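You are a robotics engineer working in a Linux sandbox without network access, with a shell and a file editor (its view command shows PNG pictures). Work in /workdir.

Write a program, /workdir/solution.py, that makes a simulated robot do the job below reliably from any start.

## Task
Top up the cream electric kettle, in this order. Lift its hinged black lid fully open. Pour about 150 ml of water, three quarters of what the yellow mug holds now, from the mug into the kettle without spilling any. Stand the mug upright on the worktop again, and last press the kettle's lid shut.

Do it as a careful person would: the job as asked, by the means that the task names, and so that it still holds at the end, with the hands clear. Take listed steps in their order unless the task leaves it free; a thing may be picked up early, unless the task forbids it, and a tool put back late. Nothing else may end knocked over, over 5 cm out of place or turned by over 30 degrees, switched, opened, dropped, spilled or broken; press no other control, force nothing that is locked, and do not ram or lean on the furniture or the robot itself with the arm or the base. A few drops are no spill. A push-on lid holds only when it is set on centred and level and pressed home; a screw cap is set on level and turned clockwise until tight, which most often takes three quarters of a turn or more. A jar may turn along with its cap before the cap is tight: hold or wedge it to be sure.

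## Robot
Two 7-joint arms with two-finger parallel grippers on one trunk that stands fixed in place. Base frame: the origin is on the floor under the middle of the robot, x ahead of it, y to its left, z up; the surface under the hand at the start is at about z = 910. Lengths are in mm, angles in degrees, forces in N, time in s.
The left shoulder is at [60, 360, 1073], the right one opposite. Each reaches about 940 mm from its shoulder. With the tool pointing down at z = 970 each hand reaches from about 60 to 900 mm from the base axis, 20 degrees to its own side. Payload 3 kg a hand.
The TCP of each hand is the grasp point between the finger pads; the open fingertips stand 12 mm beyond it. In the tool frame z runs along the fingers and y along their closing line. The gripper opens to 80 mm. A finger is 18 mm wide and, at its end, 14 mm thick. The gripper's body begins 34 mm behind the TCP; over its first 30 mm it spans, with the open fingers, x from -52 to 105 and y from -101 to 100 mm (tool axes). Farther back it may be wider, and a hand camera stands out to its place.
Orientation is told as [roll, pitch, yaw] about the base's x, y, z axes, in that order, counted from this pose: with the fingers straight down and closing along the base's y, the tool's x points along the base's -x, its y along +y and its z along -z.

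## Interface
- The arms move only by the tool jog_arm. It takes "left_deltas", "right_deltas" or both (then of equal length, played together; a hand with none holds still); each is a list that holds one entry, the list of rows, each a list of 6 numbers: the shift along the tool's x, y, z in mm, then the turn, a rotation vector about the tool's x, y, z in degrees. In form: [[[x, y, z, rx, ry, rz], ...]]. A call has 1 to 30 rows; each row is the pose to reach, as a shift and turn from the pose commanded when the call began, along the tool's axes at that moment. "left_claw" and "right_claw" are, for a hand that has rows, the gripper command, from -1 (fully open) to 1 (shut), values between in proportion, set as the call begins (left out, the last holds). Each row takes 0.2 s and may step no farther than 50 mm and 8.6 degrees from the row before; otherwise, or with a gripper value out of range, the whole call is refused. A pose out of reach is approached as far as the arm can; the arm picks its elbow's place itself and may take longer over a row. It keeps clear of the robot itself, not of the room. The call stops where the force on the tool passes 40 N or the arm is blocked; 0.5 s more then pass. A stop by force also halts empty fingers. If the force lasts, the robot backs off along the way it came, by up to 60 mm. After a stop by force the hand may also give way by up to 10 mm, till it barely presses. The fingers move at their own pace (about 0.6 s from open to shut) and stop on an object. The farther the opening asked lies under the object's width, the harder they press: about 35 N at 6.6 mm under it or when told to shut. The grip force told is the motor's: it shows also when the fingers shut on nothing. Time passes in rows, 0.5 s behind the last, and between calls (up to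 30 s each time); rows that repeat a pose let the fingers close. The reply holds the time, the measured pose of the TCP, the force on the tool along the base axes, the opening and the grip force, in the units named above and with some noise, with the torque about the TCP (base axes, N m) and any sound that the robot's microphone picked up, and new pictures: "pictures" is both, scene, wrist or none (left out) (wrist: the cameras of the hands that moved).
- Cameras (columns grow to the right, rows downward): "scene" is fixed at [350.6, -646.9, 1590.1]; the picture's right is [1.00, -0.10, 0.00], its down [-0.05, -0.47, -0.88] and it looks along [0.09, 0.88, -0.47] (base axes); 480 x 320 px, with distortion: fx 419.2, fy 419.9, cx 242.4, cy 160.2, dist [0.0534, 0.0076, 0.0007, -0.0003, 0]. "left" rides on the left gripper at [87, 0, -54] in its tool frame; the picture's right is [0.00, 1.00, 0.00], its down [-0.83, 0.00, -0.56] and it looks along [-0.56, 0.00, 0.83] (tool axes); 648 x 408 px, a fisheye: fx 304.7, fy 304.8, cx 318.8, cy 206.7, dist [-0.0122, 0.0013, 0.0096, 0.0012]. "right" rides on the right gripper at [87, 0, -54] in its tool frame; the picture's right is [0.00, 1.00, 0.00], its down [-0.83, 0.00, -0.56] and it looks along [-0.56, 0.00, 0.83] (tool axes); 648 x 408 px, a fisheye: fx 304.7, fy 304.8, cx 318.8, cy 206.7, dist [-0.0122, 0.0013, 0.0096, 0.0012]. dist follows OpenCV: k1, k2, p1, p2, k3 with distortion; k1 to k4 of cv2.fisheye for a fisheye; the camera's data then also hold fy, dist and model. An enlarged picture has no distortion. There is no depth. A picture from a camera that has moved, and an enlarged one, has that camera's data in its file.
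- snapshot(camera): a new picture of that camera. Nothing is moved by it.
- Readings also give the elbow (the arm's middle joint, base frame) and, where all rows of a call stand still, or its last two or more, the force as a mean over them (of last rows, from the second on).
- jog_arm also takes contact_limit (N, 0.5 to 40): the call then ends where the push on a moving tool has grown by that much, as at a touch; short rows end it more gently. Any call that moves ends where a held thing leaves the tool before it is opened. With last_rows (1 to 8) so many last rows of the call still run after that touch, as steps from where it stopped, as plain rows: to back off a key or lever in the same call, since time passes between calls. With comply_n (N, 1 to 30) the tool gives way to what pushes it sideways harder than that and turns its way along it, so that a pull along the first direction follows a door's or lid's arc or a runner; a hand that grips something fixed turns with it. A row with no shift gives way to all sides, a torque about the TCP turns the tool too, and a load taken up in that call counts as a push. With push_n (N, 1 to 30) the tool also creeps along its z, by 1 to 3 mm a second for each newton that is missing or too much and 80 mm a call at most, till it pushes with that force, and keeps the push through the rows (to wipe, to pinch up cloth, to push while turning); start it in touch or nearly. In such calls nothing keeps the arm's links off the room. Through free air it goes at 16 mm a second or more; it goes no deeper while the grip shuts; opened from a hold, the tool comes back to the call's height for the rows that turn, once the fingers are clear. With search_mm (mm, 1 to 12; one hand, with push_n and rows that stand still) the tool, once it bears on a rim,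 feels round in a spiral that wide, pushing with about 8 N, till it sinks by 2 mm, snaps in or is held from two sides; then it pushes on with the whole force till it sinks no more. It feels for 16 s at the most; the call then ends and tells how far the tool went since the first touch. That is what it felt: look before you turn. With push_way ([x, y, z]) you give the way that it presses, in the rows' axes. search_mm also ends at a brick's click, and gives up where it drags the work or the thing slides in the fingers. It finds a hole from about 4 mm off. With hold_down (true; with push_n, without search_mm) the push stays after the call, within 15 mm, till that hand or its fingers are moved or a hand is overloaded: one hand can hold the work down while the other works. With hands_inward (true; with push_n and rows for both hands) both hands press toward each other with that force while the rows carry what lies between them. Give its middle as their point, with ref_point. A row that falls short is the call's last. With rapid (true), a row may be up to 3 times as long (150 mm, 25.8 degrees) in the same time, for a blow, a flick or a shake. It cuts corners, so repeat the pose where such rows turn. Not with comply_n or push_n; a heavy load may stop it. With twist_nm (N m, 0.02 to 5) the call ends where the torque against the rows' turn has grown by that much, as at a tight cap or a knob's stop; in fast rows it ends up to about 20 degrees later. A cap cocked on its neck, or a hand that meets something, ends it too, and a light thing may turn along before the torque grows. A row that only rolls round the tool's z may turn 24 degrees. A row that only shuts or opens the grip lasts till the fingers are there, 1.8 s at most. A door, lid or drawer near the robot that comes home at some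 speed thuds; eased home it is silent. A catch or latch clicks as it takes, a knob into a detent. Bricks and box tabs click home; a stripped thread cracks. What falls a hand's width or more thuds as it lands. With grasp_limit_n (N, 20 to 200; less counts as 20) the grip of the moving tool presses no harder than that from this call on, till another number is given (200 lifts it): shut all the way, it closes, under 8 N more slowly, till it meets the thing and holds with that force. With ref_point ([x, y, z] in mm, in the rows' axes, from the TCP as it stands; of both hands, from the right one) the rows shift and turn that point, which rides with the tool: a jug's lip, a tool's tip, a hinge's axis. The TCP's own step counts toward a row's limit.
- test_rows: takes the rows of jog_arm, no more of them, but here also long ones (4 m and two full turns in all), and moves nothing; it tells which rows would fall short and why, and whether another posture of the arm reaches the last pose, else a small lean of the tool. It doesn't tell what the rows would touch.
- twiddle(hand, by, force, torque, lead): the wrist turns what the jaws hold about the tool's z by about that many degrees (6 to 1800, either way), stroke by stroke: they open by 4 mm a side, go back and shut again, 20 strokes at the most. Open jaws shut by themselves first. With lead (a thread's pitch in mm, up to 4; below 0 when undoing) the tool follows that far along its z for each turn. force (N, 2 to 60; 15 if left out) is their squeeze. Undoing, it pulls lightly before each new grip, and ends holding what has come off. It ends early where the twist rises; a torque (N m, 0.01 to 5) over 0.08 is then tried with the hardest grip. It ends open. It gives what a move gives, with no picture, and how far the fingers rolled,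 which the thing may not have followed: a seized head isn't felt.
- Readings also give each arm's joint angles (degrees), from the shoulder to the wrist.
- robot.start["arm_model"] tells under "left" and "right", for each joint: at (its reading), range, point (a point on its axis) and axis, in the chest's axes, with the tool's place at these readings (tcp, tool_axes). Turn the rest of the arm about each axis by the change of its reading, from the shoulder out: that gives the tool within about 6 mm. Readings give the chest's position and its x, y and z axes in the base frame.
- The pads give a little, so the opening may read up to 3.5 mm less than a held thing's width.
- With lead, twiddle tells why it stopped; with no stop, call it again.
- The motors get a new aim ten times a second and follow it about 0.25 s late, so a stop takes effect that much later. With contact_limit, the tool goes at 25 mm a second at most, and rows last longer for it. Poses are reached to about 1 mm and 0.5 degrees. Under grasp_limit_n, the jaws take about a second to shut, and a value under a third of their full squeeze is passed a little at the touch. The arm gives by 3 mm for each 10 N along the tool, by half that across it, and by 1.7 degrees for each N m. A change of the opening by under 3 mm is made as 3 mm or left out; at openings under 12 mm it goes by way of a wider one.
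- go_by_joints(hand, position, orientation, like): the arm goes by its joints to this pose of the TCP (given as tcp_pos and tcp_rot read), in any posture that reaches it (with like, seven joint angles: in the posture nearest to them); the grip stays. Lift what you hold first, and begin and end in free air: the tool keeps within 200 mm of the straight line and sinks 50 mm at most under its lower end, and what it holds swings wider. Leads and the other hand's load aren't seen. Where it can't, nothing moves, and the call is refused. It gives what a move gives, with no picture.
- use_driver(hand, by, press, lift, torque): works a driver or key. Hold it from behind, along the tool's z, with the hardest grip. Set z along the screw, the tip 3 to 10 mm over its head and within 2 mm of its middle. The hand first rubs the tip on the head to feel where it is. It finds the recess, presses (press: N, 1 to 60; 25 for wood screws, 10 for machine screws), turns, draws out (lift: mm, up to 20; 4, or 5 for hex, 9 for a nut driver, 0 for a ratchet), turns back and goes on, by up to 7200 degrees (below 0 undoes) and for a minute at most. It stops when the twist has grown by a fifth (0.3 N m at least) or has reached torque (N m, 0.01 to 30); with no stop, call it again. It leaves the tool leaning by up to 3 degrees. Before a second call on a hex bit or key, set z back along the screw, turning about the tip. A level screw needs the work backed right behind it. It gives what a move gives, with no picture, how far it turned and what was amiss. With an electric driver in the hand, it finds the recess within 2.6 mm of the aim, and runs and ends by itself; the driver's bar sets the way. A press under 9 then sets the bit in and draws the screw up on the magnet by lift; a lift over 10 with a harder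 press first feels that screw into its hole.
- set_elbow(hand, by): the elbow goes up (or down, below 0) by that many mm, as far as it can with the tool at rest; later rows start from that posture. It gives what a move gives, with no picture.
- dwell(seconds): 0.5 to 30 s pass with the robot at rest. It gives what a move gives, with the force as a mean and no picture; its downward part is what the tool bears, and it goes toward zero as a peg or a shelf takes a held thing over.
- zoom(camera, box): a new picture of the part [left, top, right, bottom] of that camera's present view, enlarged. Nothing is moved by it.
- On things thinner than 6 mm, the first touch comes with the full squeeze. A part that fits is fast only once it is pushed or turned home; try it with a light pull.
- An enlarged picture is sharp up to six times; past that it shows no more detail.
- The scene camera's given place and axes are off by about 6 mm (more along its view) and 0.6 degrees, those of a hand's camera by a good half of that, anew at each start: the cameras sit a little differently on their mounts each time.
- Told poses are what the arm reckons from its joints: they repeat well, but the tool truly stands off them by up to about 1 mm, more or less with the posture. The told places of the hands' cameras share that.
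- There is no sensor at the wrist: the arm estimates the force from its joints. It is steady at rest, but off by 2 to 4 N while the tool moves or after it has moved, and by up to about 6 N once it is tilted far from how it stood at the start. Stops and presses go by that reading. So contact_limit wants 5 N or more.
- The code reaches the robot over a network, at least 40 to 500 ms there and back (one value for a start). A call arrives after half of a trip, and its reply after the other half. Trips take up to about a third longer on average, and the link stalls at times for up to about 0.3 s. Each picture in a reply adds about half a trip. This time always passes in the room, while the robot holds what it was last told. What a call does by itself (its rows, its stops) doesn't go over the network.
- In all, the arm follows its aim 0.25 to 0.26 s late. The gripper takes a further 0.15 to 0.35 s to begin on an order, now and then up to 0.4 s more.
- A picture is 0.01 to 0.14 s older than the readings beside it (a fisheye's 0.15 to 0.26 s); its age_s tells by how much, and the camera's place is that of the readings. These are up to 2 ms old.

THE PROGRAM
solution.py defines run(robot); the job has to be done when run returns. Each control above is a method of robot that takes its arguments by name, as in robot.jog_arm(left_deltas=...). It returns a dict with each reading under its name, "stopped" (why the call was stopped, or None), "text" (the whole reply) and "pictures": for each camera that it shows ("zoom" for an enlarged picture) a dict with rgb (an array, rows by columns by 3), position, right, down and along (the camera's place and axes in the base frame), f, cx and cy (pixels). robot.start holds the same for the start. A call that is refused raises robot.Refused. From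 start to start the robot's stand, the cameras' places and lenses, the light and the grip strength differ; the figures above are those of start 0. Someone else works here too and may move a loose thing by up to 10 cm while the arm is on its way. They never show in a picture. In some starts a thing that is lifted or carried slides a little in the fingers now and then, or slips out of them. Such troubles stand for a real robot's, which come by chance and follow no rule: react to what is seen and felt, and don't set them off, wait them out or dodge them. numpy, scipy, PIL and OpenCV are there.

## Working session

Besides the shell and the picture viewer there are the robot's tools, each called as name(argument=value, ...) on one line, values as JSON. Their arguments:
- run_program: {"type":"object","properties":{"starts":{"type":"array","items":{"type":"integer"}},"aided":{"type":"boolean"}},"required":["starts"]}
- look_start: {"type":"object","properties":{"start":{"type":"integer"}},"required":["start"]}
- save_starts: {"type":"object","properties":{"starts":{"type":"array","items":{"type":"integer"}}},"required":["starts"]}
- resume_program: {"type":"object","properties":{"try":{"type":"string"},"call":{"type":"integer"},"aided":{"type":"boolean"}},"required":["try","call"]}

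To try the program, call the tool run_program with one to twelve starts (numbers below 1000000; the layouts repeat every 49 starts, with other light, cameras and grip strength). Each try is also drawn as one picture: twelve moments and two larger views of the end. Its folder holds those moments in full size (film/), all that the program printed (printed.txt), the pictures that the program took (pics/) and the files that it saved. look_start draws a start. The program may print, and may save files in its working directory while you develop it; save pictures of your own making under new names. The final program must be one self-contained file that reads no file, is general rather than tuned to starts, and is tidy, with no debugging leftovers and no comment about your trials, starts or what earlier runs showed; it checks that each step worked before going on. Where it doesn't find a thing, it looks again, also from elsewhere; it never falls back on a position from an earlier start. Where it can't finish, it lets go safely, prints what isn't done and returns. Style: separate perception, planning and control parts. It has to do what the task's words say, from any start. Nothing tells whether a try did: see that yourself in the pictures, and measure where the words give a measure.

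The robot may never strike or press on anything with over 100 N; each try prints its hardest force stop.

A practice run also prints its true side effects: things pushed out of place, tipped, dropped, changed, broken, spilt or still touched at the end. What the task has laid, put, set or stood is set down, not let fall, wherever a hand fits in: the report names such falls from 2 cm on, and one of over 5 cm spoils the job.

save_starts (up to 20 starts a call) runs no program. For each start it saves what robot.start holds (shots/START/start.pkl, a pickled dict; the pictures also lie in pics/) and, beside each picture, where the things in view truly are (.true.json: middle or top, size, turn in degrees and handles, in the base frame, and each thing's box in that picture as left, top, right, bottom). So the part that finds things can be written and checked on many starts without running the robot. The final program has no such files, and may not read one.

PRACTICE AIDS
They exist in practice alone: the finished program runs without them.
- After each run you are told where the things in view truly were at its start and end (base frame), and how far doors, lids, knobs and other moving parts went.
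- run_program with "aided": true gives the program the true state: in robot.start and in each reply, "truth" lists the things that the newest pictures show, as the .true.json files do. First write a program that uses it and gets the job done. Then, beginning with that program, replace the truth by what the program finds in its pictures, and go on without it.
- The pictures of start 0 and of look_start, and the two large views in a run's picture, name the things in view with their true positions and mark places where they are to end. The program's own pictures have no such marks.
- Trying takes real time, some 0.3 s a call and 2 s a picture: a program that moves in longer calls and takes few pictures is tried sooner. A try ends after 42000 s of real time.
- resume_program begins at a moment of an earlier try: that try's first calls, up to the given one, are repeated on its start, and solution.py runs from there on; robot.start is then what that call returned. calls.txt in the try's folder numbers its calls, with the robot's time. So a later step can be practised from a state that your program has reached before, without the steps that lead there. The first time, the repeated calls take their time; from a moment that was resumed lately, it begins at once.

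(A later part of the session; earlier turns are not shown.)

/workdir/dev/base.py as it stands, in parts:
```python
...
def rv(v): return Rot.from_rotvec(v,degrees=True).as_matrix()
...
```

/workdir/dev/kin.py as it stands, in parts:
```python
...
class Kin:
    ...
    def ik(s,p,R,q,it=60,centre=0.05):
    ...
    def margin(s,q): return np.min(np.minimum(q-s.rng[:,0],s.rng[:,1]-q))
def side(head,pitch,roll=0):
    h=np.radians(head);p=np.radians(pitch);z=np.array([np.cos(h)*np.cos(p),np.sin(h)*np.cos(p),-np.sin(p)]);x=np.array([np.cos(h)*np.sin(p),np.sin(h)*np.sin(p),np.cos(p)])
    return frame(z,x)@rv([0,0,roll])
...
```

View /workdir/dev/m1.png

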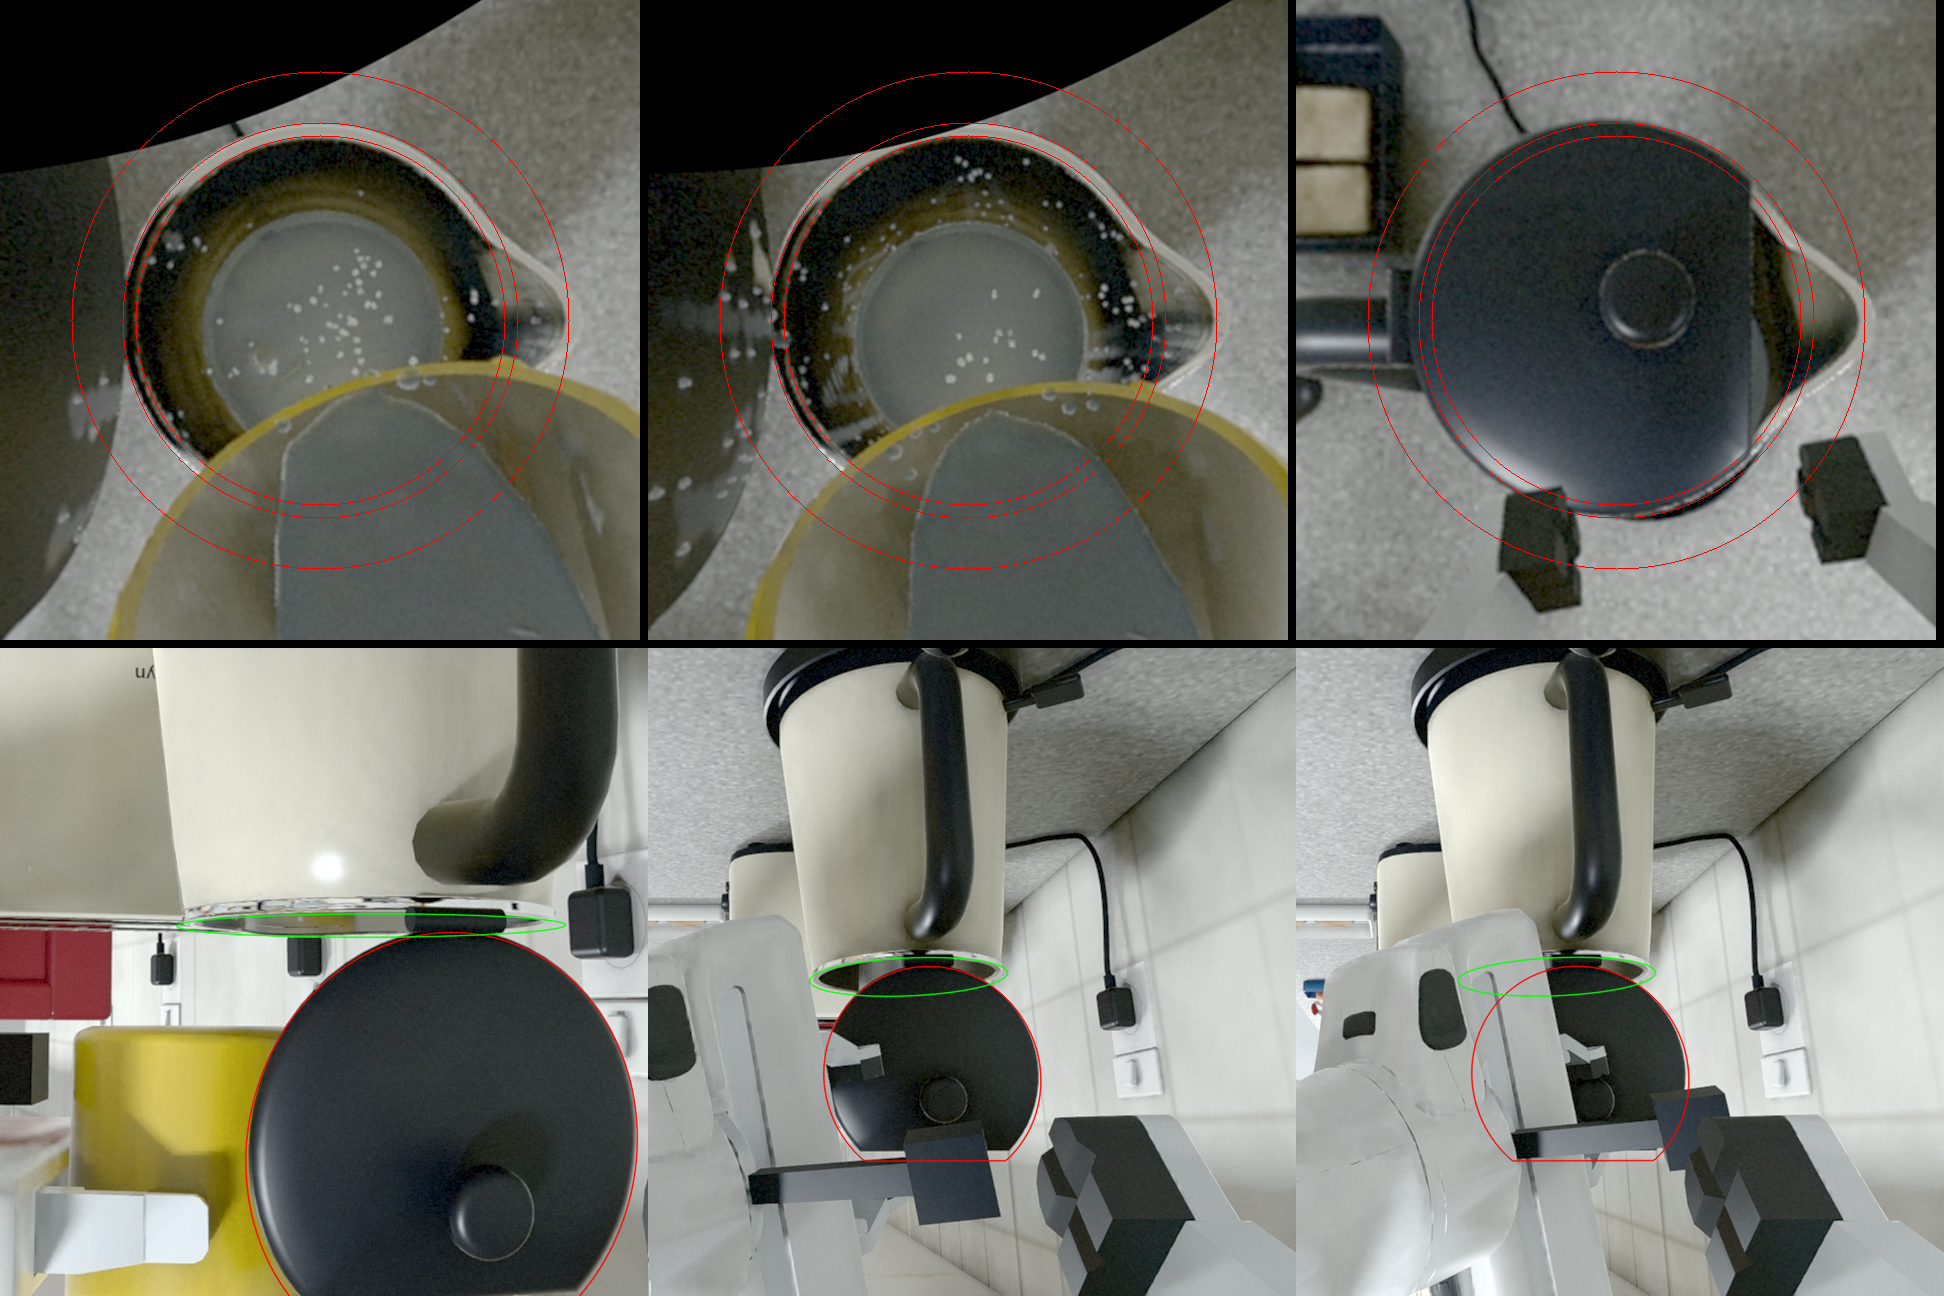

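```bash
cd /workdir/dev; cat > coll.py <<'E'
from kin import *
def rim_r(phi):  # phi from spout direction (deg)
    return 61+17*np.interp(np.abs(phi),[0,5,12,25,35,45],[1,.95,.62,.2,.04,0])
ph=np.arange(-180,180,3.)
def kettle_pts():
    P=[]
    for z in np.arange(0,-120,-5.):
        r=61+(rim_r(ph)-61)*max(0,1+z/30)-z*17/196
        for dr in ((0,-4) if z>-30 else (0,)): P.append(np.c_[(r+dr)*np.sin(np.radians(ph)),-(r+dr)*np.cos(np.radians(ph)),np.full_like(ph,z)])
    return np.vstack(P)
def lid_pts(ang=82):
    X,Y=np.meshgrid(np.arange(-60,61,3.),np.arange(-40,61,3.));m=np.hypot(X,Y)<=60.5
    P=np.vstack([np.c_[X[m],Y[m],np.full(m.sum(),z)] for z in(-2,6)]);H=np.array([0,62,3.])
    return (P-H)@rv([-ang,0,0]).T+H
KP=kettle_pts();LP=lid_pts()
def box(P,lo,hi):
    d=np.maximum(np.array(lo)-P,P-np.array(hi));return np.linalg.norm(np.maximum(d,0),axis=1)+np.minimum(d.max(1),0)
def cyl(P,ax,c,r,a,b):
    o=[i for i in range(3) if i!=ax];d=np.c_[np.linalg.norm(P[:,o]-c,axis=1)-r,np.maximum(a-P[:,ax],P[:,ax]-b)]
    return np.linalg.norm(np.maximum(d,0),axis=1)+np.minimum(d.max(1),0)
def seg(P,a,b,r):
    a=np.array(a,float);b=np.array(b,float);t=np.clip((P-a)@(b-a)/((b-a)@(b-a)),0,1);return np.linalg.norm(P-a-t[:,None]*(b-a),axis=1)-r
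def parts(P,psi=-62,top=37,w=78.4,mug=True):
    D={}
    Q=P.copy();Q[:,1]=np.abs(Q[:,1])
    D['finger']=np.minimum(box(Q,[-9,w/2,-10],[9,w/2+14,12]),box(Q,[-11,w/2+4,-36],[11,w/2+27,-8]))
    D['body']=np.minimum(box(P,[-21,-101,-64],[21,101,-34]),box(P,[-32,-101,-100],[32,101,-64]))
    D['box']=box(P,[-52,-20,-75],[-20,20,-40])
    D['cam']=np.minimum(np.linalg.norm(P-[92,0,-61],axis=1)-21,seg(P,[25,0,-100],[90,0,-62],9))
    D['wrist']=cyl(P,2,np.zeros(2),46,-290,-100)
    if mug:
        D['mug']=cyl(P,0,np.array([0,4.]),39.2,top-92,top)
        e=np.array([0,-np.sin(np.radians(psi)),np.cos(np.radians(psi))]);c=np.array([0,0,4.])
        pts=[c+e*r+[top-92+h,0,0] for r,h in[(39,78),(62,78),(72,66),(72,32),(62,21),(39,21)]]
        D['handle']=np.min([seg(P,a,b,6) for a,b in zip(pts,pts[1:])],0)
    return D
X,Y=np.meshgrid(np.arange(-64,60,5.),np.arange(-250,250,5.));CUP=np.vstack([np.c_[X.ravel(),Y.ravel(),np.full(X.size,1448-1122)]]+[np.c_[np.full(100,-64),np.arange(-250,250,5.),np.full(100,z)] for z in np.arange(326,450,5.)])
def clear(p,R,**kw):
    out={}
    for n,P in (('K',KP),('lid',LP),('cup',CUP)):
        D=parts((P-p)@R,**kw);k=min(D,key=lambda k:D[k].min());out[n]=(k,round(D[k].min()))
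    return out
def pour_pose(delta,beta,th,f,h,lat=0,top=37):
    R0_=side(delta-beta,0);u=side(delta,0)[:,2];l=np.cross([0,0,1],u);R=rv(l*th)@R0_
    lipT=np.array([top,0,4.])+39*(R0_.T@u)
    return u*f+l*lat+[0,0,h]-R@lipT,R
E
python3 - <<'E'
from coll import *
np.set_printoptions(precision=0,suppress=True,linewidth=200)
Kn=Kin('right')
for delta,beta in [(20,0),(50,20),(90,45),(90,55),(80,50),(90,60),(100,60)]:
    print('delta',delta,'beta',beta)
    for th,f in [(0,0),(30,10),(44,10),(52,5),(60,0),(70,-8),(78,-12)]:
        for h in range(0,130,2):
            p,R=pour_pose(delta,beta,th,f,h);c=clear(p,R)
            if c['K'][1]>=7:break
        print('  ',th,f,'h',h,c)
    for K0 in [(620,-38),(720,-88),(670,-138)]:
        q=np.array([97.5,-17.7,-29.3,139.2,-108.7,77.9,-56.1]);K=np.array([*K0,1122.])
        p0,R0_=pour_pose(delta,beta,0,0,105);qs=[]
        for t in np.linspace(0,1,12): q,e=Kn.ik(np.array([419,40,1205])*(1-t)+(p0+K)*t,side((delta-beta)*t,0),q,it=10,centre=0.0)
        for th in np.arange(0,81,5.):
            p,R=pour_pose(delta,beta,th,0,np.interp(th,[0,44,78],[105,72,28]));q,e=Kn.ik(p+K,R,q,it=10,centre=0.0);qs.append(q)
        qs=np.array(qs);print('    ',K0,qs[0],qs[8],qs[-1],'rate<40',np.abs(np.diff(qs[:9],axis=0)).max().round()/5,'rate>40',np.abs(np.diff(qs[8:],axis=0)).max().round()/5,'margin',round(min(Kn.margin(q) for q in qs)))
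E
```

```text
delta 20 beta 0
   0 0 h 100 {'K': ('mug', 8), 'lid': ('finger', 8), 'cup': ('cam', 153)}
   30 10 h 80 {'K': ('mug', 7), 'lid': ('finger', 8), 'cup': ('cam', 125)}
   44 10 h 72 {'K': ('mug', 7), 'lid': ('finger', 8), 'cup': ('wrist', 114)}
   52 5 h 62 {'K': ('mug', 8), 'lid': ('finger', 10), 'cup': ('wrist', 90)}
   60 0 h 44 {'K': ('mug', 7), 'lid': ('finger', 9), 'cup': ('wrist', 68)}
   70 -8 h 28 {'K': ('mug', 8), 'lid': ('finger', 10), 'cup': ('wrist', 32)}
   78 -12 h 18 {'K': ('mug', 7), 'lid': ('finger', 8), 'cup': ('wrist', -3)}
     (620, -38) [  90.  -20.  -55.  133. -154.   39.  -37.] [  81.  -20.  -49.  130.  -62.   23. -123.] [ 109.    6.  -80.  103.    4.   66. -172.] rate<40 3.4 rate>40 3.4 margin 10
     (720, -88) [  91.    2.  -69.  118. -164.   28.   -2.] [  52.   19.  -40.   81. -159.  -33.  -12.] [ 48.  52. -96.  37. -97. -33. -24.] rate<40 3.0 rate>40 6.2 margin 0
     (670, -138) [  96.  -36.  -71.  132. -164.   34.  -45.] [  66.  -18.  -48.  133.  -43.   12. -148.] [  89.    4.  -71.  102.    4.   66. -183.] rate<40 9.2 rate>40 2.0 margin 0
delta 50 beta 20
   0 0 h 100 {'K': ('mug', 8), 'lid': ('finger', 27), 'cup': ('cam', 151)}
   30 10 h 80 {'K': ('mug', 7), 'lid': ('finger', 27), 'cup': ('cam', 127)}
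   44 10 h 72 {'K': ('mug', 7), 'lid': ('mug', 26), 'cup': ('wrist', 114)}
   52 5 h 62 {'K': ('mug', 8), 'lid': ('mug', 30), 'cup': ('wrist', 95)}
   60 0 h 44 {'K': ('mug', 7), 'lid': ('mug', 34), 'cup': ('wrist', 81)}
   70 -8 h 28 {'K': ('mug', 8), 'lid': ('cam', 22), 'cup': ('wrist', 58)}
   78 -12 h 18 {'K': ('mug', 7), 'lid': ('cam', 6), 'cup': ('wrist', 36)}
     (620, -38) [ 105.  -38.  -72.  131. -164.   33.  -46.] [  64.  -15.  -39.  133.  -50.    9. -153.] [  78.   -2.  -45.  108.  -21.   59. -187.] rate<40 7.2 rate>40 1.6 margin 0
     (720, -88) [ 119.  -65.  -84.  115. -164.   25.  -77.] [ 112.  -26.  -89.  118.  -62.   16. -157.] [ 142.  -29. -103.   92.  -48.   71. -181.] rate<40 8.2 rate>40 1.6 margin 0
     (670, -138) [ 106.  -70.  -79.  127. -164.   25.  -81.] [  66.    5.  -60.  101. -143.  -29.  -57.] [  45.   34.  -45.   45. -164.  -33.  -36.] rate<40 5.0 rate>40 2.0 margin 0
delta 90 beta 45
   0 0 h 100 {'K': ('mug', 8), 'lid': ('finger', 43), 'cup': ('cam', 150)}
   30 10 h 80 {'K': ('mug', 7), 'lid': ('mug', 36), 'cup': ('cam', 135)}
   44 10 h 70 {'K': ('mug', 8), 'lid': ('mug', 37), 'cup': ('wrist', 127)}
   52 5 h 64 {'K': ('mug', 8), 'lid': ('mug', 43), 'cup': ('wrist', 114)}
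   60 0 h 54 {'K': ('mug', 8), 'lid': ('cam', 43), 'cup': ('wrist', 106)}
   70 -8 h 34 {'K': ('mug', 8), 'lid': ('cam', 20), 'cup': ('wrist', 105)}
   78 -12 h 22 {'K': ('mug', 8), 'lid': ('cam', 2), 'cup': ('wrist', 105)}
     (620, -38) [ 119.  -74.  -81.  121. -164.   15.  -87.] [ 117.  -13.  -98.  109. -135.  -15.  -94.] [ 164.   -9. -154.   86. -164.  -33.  -31.] rate<40 1.6 rate>40 4.8 margin 0
     (720, -88) [ 126.  -73.  -88.   98. -164.   -0.  -89.] [ 151.  -26. -131.   83. -158.  -24.  -78.] [ 164.  -18. -164.   75. -164.  -33.  -51.] rate<40 1.8 rate>40 1.8 margin 0
     (670, -138) [ 114.  -74.  -84.  111. -164.   -0.  -89.] [ 120.  -24. -104.   98. -157.  -21.  -84.] [ 164.  -10. -162.   86. -164.  -33.  -56.] rate<40 1.4 rate>40 3.6 margin 0
delta 90 beta 55
   0 0 h 100 {'K': ('mug', 8), 'lid': ('finger', 38), 'cup': ('cam', 150)}
   30 10 h 80 {'K': ('mug', 7), 'lid': ('mug', 36), 'cup': ('cam', 139)}
   44 10 h 70 {'K': ('mug', 8), 'lid': ('mug', 37), 'cup': ('body', 134)}
   52 5 h 64 {'K': ('mug', 8), 'lid': ('mug', 43), 'cup': ('body', 122)}
   60 0 h 54 {'K': ('mug', 8), 'lid': ('cam', 35), 'cup': ('body', 117)}
   70 -8 h 34 {'K': ('mug', 8), 'lid': ('cam', 13), 'cup': ('body', 123)}
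   78 -12 h 26 {'K': ('finger', 8), 'lid': ('cam', 0), 'cup': ('body', 124)}
     (620, -38) [ 115.  -62.  -79.  126. -164.   28.  -72.] [  99.  -15.  -77.  117. -135.    1.  -96.] [  63.   -8.  -37.  125.  -72.   20. -180.] rate<40 1.4 rate>40 4.8 margin 0
     (720, -88) [ 123.  -73.  -85.  107. -164.   16.  -88.] [ 138.  -22. -121.   98. -133.   -8. -104.] [ 164.  -10. -164.   87. -164.  -19.  -29.] rate<40 2.2 rate>40 7.4 margin 0
     (670, -138) [ 110.  -74.  -82.  119. -164.   15.  -88.] [ 106.  -24.  -92.  110. -144.   -6.  -98.] [ 164.   -3. -163.   98. -164.  -18.  -27.] rate<40 1.4 rate>40 6.6 margin 0
delta 80 beta 50
   0 0 h 100 {'K': ('mug', 8), 'lid': ('finger', 34), 'cup': ('cam', 150)}
   30 10 h 80 {'K': ('mug', 7), 'lid': ('mug', 35), 'cup': ('cam', 137)}
   44 10 h 72 {'K': ('mug', 8), 'lid': ('mug', 36), 'cup': ('body', 130)}
   52 5 h 64 {'K': ('mug', 7), 'lid': ('mug', 42), 'cup': ('body', 121)}
   60 0 h 52 {'K': ('mug', 7), 'lid': ('cam', 33), 'cup': ('body', 118)}
   70 -8 h 32 {'K': ('mug', 7), 'lid': ('cam', 9), 'cup': ('body', 124)}
   78 -12 h 24 {'K': ('finger', 8), 'lid': ('cam', -6), 'cup': ('body', 124)}
     (620, -38) [ 109.  -43.  -76.  129. -164.   32.  -51.] [  67.   -8.  -47.  120. -118.   -0. -102.] [  64.   -9.  -34.  124.  -62.   32. -181.] rate<40 3.6 rate>40 4.8 margin 0
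     (720, -88) [ 121.  -68.  -85.  112. -164.   23.  -81.] [ 140.  -14. -127.  106. -107.   -5. -120.] [ 142.   -9. -120.  111.  -60.   27. -190.] rate<40 3.2 rate>40 6.2 margin 0
     (670, -138) [ 108.  -72.  -80.  123. -164.   23.  -84.] [  97.  -14.  -87.  114. -129.   -6. -102.] [  83.   35.  -89.   92. -138.  -33.  -86.] rate<40 1.8 rate>40 1.8 margin 0
delta 90 beta 60
   0 0 h 100 {'K': ('mug', 8), 'lid': ('body', 30), 'cup': ('cam', 150)}
   30 10 h 80 {'K': ('mug', 7), 'lid': ('body', 33), 'cup': ('cam', 142)}
   44 10 h 70 {'K': ('mug', 8), 'lid': ('mug', 37), 'cup': ('body', 136)}
   52 5 h 64 {'K': ('mug', 8), 'lid': ('mug', 43), 'cup': ('body', 124)}
   60 0 h 54 {'K': ('mug', 8), 'lid': ('cam', 31), 'cup': ('body', 120)}
   70 -8 h 34 {'K': ('finger', 7), 'lid': ('cam', 10), 'cup': ('body', 126)}
   78 -12 h 26 {'K': ('finger', 7), 'lid': ('cam', -1), 'cup': ('body', 126)}
     (620, -38) [ 111.  -44.  -78.  128. -164.   32.  -52.] [  89.  -12.  -65.  118. -142.    6.  -85.] [  65.   -8.  -39.  125.  -86.   21. -167.] rate<40 1.4 rate>40 3.0 margin 0
     (720, -88) [ 122.  -68.  -86.  110. -164.   22.  -81.] [ 128.  -25. -109.  103. -135.    2. -105.] [ 154.   -8. -137.  111.  -82.   13. -176.] rate<40 1.2 rate>40 2.6 margin 0
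     (670, -138) [ 109.  -72.  -81.  122. -164.   22.  -84.] [ 101.  -27.  -86.  114. -142.    3. -102.] [  94.   25.  -97.  109. -112.  -21. -127.] rate<40 1.2 rate>40 2.6 margin 0
delta 100 beta 60
   0 0 h 100 {'K': ('mug', 8), 'lid': ('finger', 39), 'cup': ('cam', 150)}
   30 10 h 80 {'K': ('mug', 7), 'lid': ('mug', 35), 'cup': ('cam', 142)}
   44 10 h 72 {'K': ('mug', 8), 'lid': ('mug', 36), 'cup': ('body', 134)}
   52 5 h 64 {'K': ('mug', 7), 'lid': ('mug', 42), 'cup': ('body', 124)}
   60 0 h 52 {'K': ('mug', 7), 'lid': ('cam', 36), 'cup': ('body', 122)}
   70 -8 h 34 {'K': ('finger', 7), 'lid': ('cam', 19), 'cup': ('body', 126)}
   78 -12 h 28 {'K': ('finger', 8), 'lid': ('cam', 10), 'cup': ('body', 124)}
     (620, -38) [ 118.  -72.  -81.  122. -164.   22.  -84.] [ 110.  -27.  -85.  115. -142.    3. -102.] [ 104.   20.  -91.  105. -135.  -17. -106.] rate<40 1.2 rate>40 1.2 margin 0
     (720, -88) [ 126.  -73.  -87.  101. -164.    7.  -89.] [ 135.  -31. -114.   92. -153.   -9.  -95.] [ 164.   -8. -164.   94. -164.  -12.  -73.] rate<40 1.0 rate>40 2.2 margin 0
     (670, -138) [ 113.  -74.  -83.  113. -164.    7.  -89.] [ 111.  -33.  -93.  105. -157.   -8.  -95.] [ 164.   -2. -163.  104. -164.  -12.  -84.] rate<40 1.0 rate>40 5.4 margin 0
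```

```bash
cd /workdir; ls; ls dev runs shots; cat dev/base.py; cat dev/geo.py; cat dev/kin.py; cat dev/coll.py
```

```text
dev
pics
runs
shots
solution.py
start0
dev:
base.py
coll.py
e1.py
e2.py
e3.py
e4.py
e5.py
geo.py
kin.py
m1.png
m2.png
mont.py
tab.py

runs:
002_start1
003_start0
004_start0
005_start0
006_start0
007_start0

shots:
0
1
10
11
12
13
14
15
16
17
18
19
2
3
4
5
6
7
8
9
import numpy as np, cv2, pickle, time
from scipy.spatial.transform import Rotation as Rot
R0=np.diag([-1.,1,-1])
def rot_from_rpy(r): return Rot.from_euler('xyz',r,degrees=True).as_matrix()@R0
def rpy(R): return Rot.from_matrix(R@R0.T).as_euler('xyz',degrees=True)
def rv(v): return Rot.from_rotvec(v,degrees=True).as_matrix()
def unit(v): v=np.array(v,float); return v/np.linalg.norm(v)
def frame(z,x):
    z=unit(z);x=np.array(x,float);x=unit(x-z*(x@z));return np.c_[x,np.cross(z,x),z]
def brief(r,h):
    return f"t={r['t']} {h} p={r[h+'_tcp_pos']} r={r[h+'_tcp_rot']} F={r[h+'_wrist_force']} T={r[h+'_torque']} w={r[h+'_grip_width']} g={r[h+'_grip_force']} q={r[h+'_joint angles']} stop={r['stopped']}"
class Arm:
    def __init__(s,robot,h):
        s.robot=robot;s.h=h;s.last=robot.start;s.sync(robot.start)
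    def sync(s,r):
        s.p=np.array(r[s.h+'_tcp_pos'],float);s.R=rot_from_rpy(r[s.h+'_tcp_rot'])
    def play(s,poses,claw=None,**kw):
        for i in range(0,len(poses),30):
            ch=poses[i:i+30]
            rows=[[*(s.R.T@(p-s.p)),*Rot.from_matrix(s.R.T@R).as_rotvec(degrees=True)] for p,R in ch]
            a={s.h+'_deltas':[[[float(x) for x in r] for r in rows]]}
            if claw is not None:a[s.h+'_claw']=claw
            r=s.robot.jog_arm(**a,**kw);s.last=r
            print(brief(r,s.h)); 
            extra=[l for l in r['text'].split('\n') if not l.startswith(('t:','left_','right_','chest','pictures')) and 'joints allow' not in l]
            if extra: print('    ',extra)
            if r['stopped'] or 'comply_n' in kw or 'push_n' in kw: s.sync(r)
            else: s.p,s.R=np.array(ch[-1][0],float),ch[-1][1]
            if r['stopped']: break
        return r
    def move(s,p=None,R=None,v=30,w=6,**kw):
        p=s.p if p is None else np.array(p,float);R=s.R if R is None else R
        d=Rot.from_matrix(s.R.T@R).as_rotvec(degrees=True)
        n=int(max(1,np.ceil(np.linalg.norm(p-s.p)/v),np.ceil(np.linalg.norm(d)/w)))
        return s.play([(s.p+(p-s.p)*k/n,s.R@rv(d*k/n)) for k in range(1,n+1)],**kw)
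    def joints(s,p,R,like=None):
        kw={} if like is None else {'like':[float(x) for x in like]}
        r=s.robot.go_by_joints(hand=s.h,position=[float(x) for x in p],orientation=[float(x) for x in rpy(R)],**kw)
        print('GBJ',brief(r,s.h));s.sync(r);s.last=r;return r
def things(r): return {t['name']:t for t in r.get('truth',[])}
def side(head,pitch,roll=0):
    h=np.radians(head);p=np.radians(pitch);z=np.array([np.cos(h)*np.cos(p),np.sin(h)*np.cos(p),-np.sin(p)]);x=np.array([np.cos(h)*np.sin(p),np.sin(h)*np.sin(p),np.cos(p)])
    return frame(z,x)@rv([0,0,roll])
def tell(r,*names):
    T=things(r)
    for n in names:
        t=T.get(n)
        if t: print('   TRUE',n,{k:v for k,v in t.items() if k in('centre','yaw','tilt','now','foot_top_z') or k not in ('name','size','handles','moves','axis','pivot','shut_open')})
def zoom_at(robot,r,cam,P,half):
    p=r['pictures'][cam];c=np.array([p['right'],p['down'],p['along']])@(np.array(P,float)-p['position'])
    if p.get('model')=='fisheye':
        rr=np.hypot(c[0],c[1]);xy=c[:2]/rr*np.arctan2(rr,c[2])
    else: xy=c[:2]/c[2]
    u,v=xy*p['f']+[p['cx'],p['cy']];H,W=p['rgb'].shape[:2]
    return robot.zoom(camera=cam,box=[int(max(0,u-half)),int(max(0,v-half)),int(min(W,u+half)),int(min(H,v+half))])
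import numpy as np, cv2, json
from scipy.spatial.transform import Rotation as Rot
R0=np.diag([-1.,1,-1])
def rot_from_rpy(r): return Rot.from_euler('xyz',r,degrees=True).as_matrix()@R0
def rpy(R): return Rot.from_matrix(R@R0.T).as_euler('xyz',degrees=True)
class Cam:
    def __init__(s,p):
        s.o=np.array(p['position'],float); A=np.array([p['right'],p['down'],p['along']],float)
        u,_,v=np.linalg.svd(A); s.A=u@v
        s.f=p['f'];s.fy=p.get('fy',p['f']);s.cx=p['cx'];s.cy=p['cy'];s.model=p.get('model');s.dist=np.array(p.get('dist',[0]*5),float)
        s.K=np.array([[s.f,0,s.cx],[0,s.fy,s.cy],[0,0,1]]); s.rgb=p.get('rgb')
    def proj(s,P):
        P=np.asarray(P,float);c=(P.reshape(-1,3)-s.o)@s.A.T
        if s.model=='fisheye':
            r=np.hypot(c[:,0],c[:,1]);t=np.arctan2(r,c[:,2]);k=s.dist
            td=t*(1+k[0]*t**2+k[1]*t**4+k[2]*t**6+k[3]*t**8); xy=c[:,:2]*(td/np.maximum(r,1e-9))[:,None]
            uv=xy*[s.f,s.fy]+[s.cx,s.cy]
        else: uv=cv2.projectPoints(c,np.zeros(3),np.zeros(3),s.K,s.dist)[0][:,0]
        return uv.reshape(P.shape[:-1]+(2,))
    def ray(s,uv):
        uv=np.asarray(uv,float);q=uv.reshape(-1,1,2)
        if s.model=='fisheye':
            xy=(q[:,0]-[s.cx,s.cy])/[s.f,s.fy];td=np.hypot(*xy.T);t=td.copy();k=s.dist
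            for _ in range(20): t=td/(1+k[0]*t**2+k[1]*t**4+k[2]*t**6+k[3]*t**8)
            d=np.c_[xy*(np.sin(t)/np.maximum(td,1e-9))[:,None],np.cos(t)]
        else:
            xy=cv2.undistortPoints(q,s.K,s.dist)[:,0];d=np.c_[xy,np.ones(len(xy))];d/=np.linalg.norm(d,axis=1)[:,None]
        return (d@s.A).reshape(uv.shape[:-1]+(3,))
    def atz(s,uv,z):
        d=s.ray(uv);return s.o+d*((z-s.o[2])/d[...,2])[...,None]
def load(png):
    p=json.load(open(png[:-4]+'.json'));p['rgb']=cv2.imread(png)[:,:,::-1].copy();return Cam(p)
def tri(os,ds):
    A=np.zeros((3,3));b=np.zeros(3)
    for o,d in zip(os,ds):
        M=np.eye(3)-np.outer(d,d);A+=M;b+=M@o
    p=np.linalg.solve(A,b);return p,[np.linalg.norm(np.cross(p-o,d)) for o,d in zip(os,ds)]
import numpy as np,pickle
from scipy.spatial.transform import Rotation as Rot
from base import *
S=pickle.load(open('/workdir/shots/0/start.pkl','rb'))
def axrot(a,t):
    K=np.array([[0,-a[2],a[1]],[a[2],0,-a[0]],[-a[1],a[0],0]]);return np.eye(3)+np.sin(t)*K+(1-np.cos(t))*K@K
class Kin:
    def __init__(s,h,start=S):
        m=start['arm_model'][h];s.q0=np.array(m['at']);s.rng=np.array(m['range']);o=np.array(start['chest position'])
        s.pt=np.array(m['point'])+o;s.ax=np.array(m['axis']);s.ax/=np.linalg.norm(s.ax,axis=1)[:,None];s.tcp=np.array(m['tcp'])+o;s.Rt=np.array(m['tool_axes']).T
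    def fk(s,q):
        R=np.eye(3);t=np.zeros(3);P=[];A=[]
        for i in range(7):
            P.append(R@s.pt[i]+t);A.append(R@s.ax[i]);Q=axrot(s.ax[i],np.radians(q[i]-s.q0[i]))
            t=t+R@(s.pt[i]-Q@s.pt[i]);R=R@Q
        return R@s.tcp+t,R@s.Rt,np.array(P),np.array(A)
    def ik(s,p,R,q,it=60,centre=0.05):
        q=np.array(q,float);mid=s.rng.mean(1);half=(s.rng[:,1]-s.rng[:,0])/2
        for k in range(it):
            pp,RR,P,A=s.fk(q);e=np.r_[(p-pp)/300,Rot.from_matrix(R@RR.T).as_rotvec()]
            J=np.r_[np.cross(A,pp-P).T/300,A.T];Ji=J.T@np.linalg.inv(J@J.T+1e-3*np.eye(6))
            u=(q-mid)/half;g=-u**5*centre*(k<it-8)*4
            dq=Ji@e+(np.eye(7)-Ji@J)@g;dq*=min(1,0.4/np.abs(dq).max())
            q=np.clip(q+np.degrees(dq),s.rng[:,0],s.rng[:,1])
        return q,np.linalg.norm(e)*300
    def margin(s,q): return np.min(np.minimum(q-s.rng[:,0],s.rng[:,1]-q))
def side(head,pitch,roll=0):
    h=np.radians(head);p=np.radians(pitch);z=np.array([np.cos(h)*np.cos(p),np.sin(h)*np.cos(p),-np.sin(p)]);x=np.array([np.cos(h)*np.sin(p),np.sin(h)*np.sin(p),np.cos(p)])
    return frame(z,x)@rv([0,0,roll])
def sols(K,p,R,n=40,seed=0):
    g=np.random.default_rng(seed);out=[]
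    for i in range(n):
        q,e=K.ik(np.array(p,float),R,g.uniform(K.rng[:,0],K.rng[:,1])*[.6,.6,.6,1,1,1,1],it=80)
        if e<1 and not any(np.abs(q-o).max()<25 for o in out): out.append(q)
    return sorted(out,key=lambda q:-K.margin(q))
from kin import *
def rim_r(phi):  # phi from spout direction (deg)
    return 61+17*np.interp(np.abs(phi),[0,5,12,25,35,45],[1,.95,.62,.2,.04,0])
ph=np.arange(-180,180,3.)
def kettle_pts():
    P=[]
    for z in np.arange(0,-120,-5.):
        r=61+(rim_r(ph)-61)*max(0,1+z/30)-z*17/196
        for dr in ((0,-4) if z>-30 else (0,)): P.append(np.c_[(r+dr)*np.sin(np.radians(ph)),-(r+dr)*np.cos(np.radians(ph)),np.full_like(ph,z)])
    return np.vstack(P)
def lid_pts(ang=82):
    X,Y=np.meshgrid(np.arange(-60,61,3.),np.arange(-40,61,3.));m=np.hypot(X,Y)<=60.5
    P=np.vstack([np.c_[X[m],Y[m],np.full(m.sum(),z)] for z in(-2,6)]);H=np.array([0,62,3.])
    return (P-H)@rv([-ang,0,0]).T+H
KP=kettle_pts();LP=lid_pts()
def box(P,lo,hi):
    d=np.maximum(np.array(lo)-P,P-np.array(hi));return np.linalg.norm(np.maximum(d,0),axis=1)+np.minimum(d.max(1),0)
def cyl(P,ax,c,r,a,b):
    o=[i for i in range(3) if i!=ax];d=np.c_[np.linalg.norm(P[:,o]-c,axis=1)-r,np.maximum(a-P[:,ax],P[:,ax]-b)]
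    return np.linalg.norm(np.maximum(d,0),axis=1)+np.minimum(d.max(1),0)
def seg(P,a,b,r):
    a=np.array(a,float);b=np.array(b,float);t=np.clip((P-a)@(b-a)/((b-a)@(b-a)),0,1);return np.linalg.norm(P-a-t[:,None]*(b-a),axis=1)-r
def parts(P,psi=-62,top=37,w=78.4,mug=True):
    D={}
    Q=P.copy();Q[:,1]=np.abs(Q[:,1])
    D['finger']=np.minimum(box(Q,[-9,w/2,-10],[9,w/2+14,12]),box(Q,[-11,w/2+4,-36],[11,w/2+27,-8]))
    D['body']=np.minimum(box(P,[-21,-101,-64],[21,101,-34]),box(P,[-32,-101,-100],[32,101,-64]))
    D['box']=box(P,[-52,-20,-75],[-20,20,-40])
    D['cam']=np.minimum(np.linalg.norm(P-[92,0,-61],axis=1)-21,seg(P,[25,0,-100],[90,0,-62],9))
    D['wrist']=cyl(P,2,np.zeros(2),46,-290,-100)
    if mug:
        D['mug']=cyl(P,0,np.array([0,4.]),39.2,top-92,top)
        e=np.array([0,-np.sin(np.radians(psi)),np.cos(np.radians(psi))]);c=np.array([0,0,4.])
        pts=[c+e*r+[top-92+h,0,0] for r,h in[(39,78),(62,78),(72,66),(72,32),(62,21),(39,21)]]
        D['handle']=np.min([seg(P,a,b,6) for a,b in zip(pts,pts[1:])],0)
    return D
X,Y=np.meshgrid(np.arange(-64,60,5.),np.arange(-250,250,5.));CUP=np.vstack([np.c_[X.ravel(),Y.ravel(),np.full(X.size,1448-1122)]]+[np.c_[np.full(100,-64),np.arange(-250,250,5.),np.full(100,z)] for z in np.arange(326,450,5.)])
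def clear(p,R,**kw):
    out={}
    for n,P in (('K',KP),('lid',LP),('cup',CUP)):
        D=parts((P-p)@R,**kw);k=min(D,key=lambda k:D[k].min());out[n]=(k,round(D[k].min()))
    return out
def pour_pose(delta,beta,th,f,h,lat=0,top=37):
    R0_=side(delta-beta,0);u=side(delta,0)[:,2];l=np.cross([0,0,1],u);R=rv(l*th)@R0_
    lipT=np.array([top,0,4.])+39*(R0_.T@u)
    return u*f+l*lat+[0,0,h]-R@lipT,R
```

```bash
cd /workdir; cat dev/e5.py; cat dev/e4.py | head -80; cat dev/tab.py; nproc; free -g
```

```text
def run(robot):
    L=Arm(robot,'left');A=Arm(robot,'right')
    K=np.array([620,-37.5,1122.]);lipT=np.array([38,0,41.]);head=PAR['head'];u=side(head,0)[:,2]
    tab=np.array(PAR['tab'],float)
    def pose(th):
        R=side(head,th);return K+u*np.interp(th,tab[:,0],tab[:,1])+[0,0,np.interp(th,tab[:,0],tab[:,2])]-R@lipT,R
    L.move([470,260,1170],rot_from_rpy([0,-45,-75]),v=20,w=4)
    A.move([420,40,1205],side(0,0),v=20,w=4)
    A.move(*pose(0),v=15,w=4)
    r=A.play([pose(t) for t in np.arange(3,37,3)]+[pose(36)]*2,pictures='wrist');tell(r,'mug','kettle lid','kettle')
    for seq in PAR['seq']:
        r=A.play([pose(t) for t in seq])
        r=robot.snapshot(camera='left');zoom_at(robot,r,'left',K+[-20,0,10],70)
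        r=robot.snapshot(camera='right');tell(r,'mug','kettle lid','kettle')
    r=A.play([pose(t) for t in PAR['back']],pictures='wrist');tell(r,'mug','kettle lid','kettle')
    robot.dwell(seconds=2)
    r=robot.snapshot(camera='left');zoom_at(robot,r,'left',K+[-20,0,10],70)
    r=robot.snapshot(camera='right')
def run(robot):
    L=Arm(robot,'left');A=Arm(robot,'right')
    K=np.array([620,-37.5,1122.]);lipT=np.array([38,0,41.]);head=15;u=side(head,0)[:,2]
    def pose(th,back,h):
        R=side(head,th);return K-u*back+[0,0,h]-R@lipT,R
    A.move([420,60,1190],side(0,0),v=20,w=4)
    A.move(*pose(0,40,120),v=15,w=4,pictures='both')
    r=A.move(*pose(25,25,90),v=10,w=3,pictures='both');tell(r,'mug')
    for th,h in [(35,75),(40,68),(44,62),(48,56),(52,50),(56,45),(60,40),(64,36),(68,32)]:
        r=A.move(*pose(th,22,h),v=5,w=1,pictures='both');tell(r,'mug')
        if th in (48,60,68): 
            r=robot.snapshot(camera='left');zoom_at(robot,r,'left',K+[-20,0,30],70)
            r=robot.snapshot(camera='scene');zoom_at(robot,r,'scene',K+[-20,0,30],50)
    r=robot.dwell(seconds=3);robot.snapshot(camera='right')
    r=A.move(*pose(50,25,60),v=10,w=4,pictures='both');tell(r,'mug')
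    r=A.move(*pose(0,50,120),v=15,w=5,pictures='both');tell(r,'mug')
import json,pickle,sys,glob
def truth(s):
    seen={}
    for c in ['scene','left','right']:
        d=json.load(open(f'shots/{s}/pics/000_{c}.true.json'))
        for t in d['things']: seen[t['name']]=t
    return seen
if __name__=='__main__':
  for s in sorted(int(x.split('/')[1]) for x in glob.glob('shots/*')):
    T=truth(s); d=pickle.load(open(f'shots/{s}/start.pkl','rb'))
    m=T.get('mug',{});k=T.get('kettle',{});l=T.get('kettle lid',{})
    print(s,'mug',m.get('centre'),m.get('yaw'),m.get('size'),'K',k.get('centre'),k.get('yaw'),'lid',l.get('handles'),l.get('pivot'),l.get('shut_open'),d['left_tcp_pos'],d['left_tcp_rot'],d['right_tcp_pos'],[n for n in T if n not in('mug','kettle','kettle lid','cooker side unit worktop')])
2
               total        used        free      shared  buff/cache   available
Mem:               3           0           3           0           0           3
Swap:              0           0           0
```

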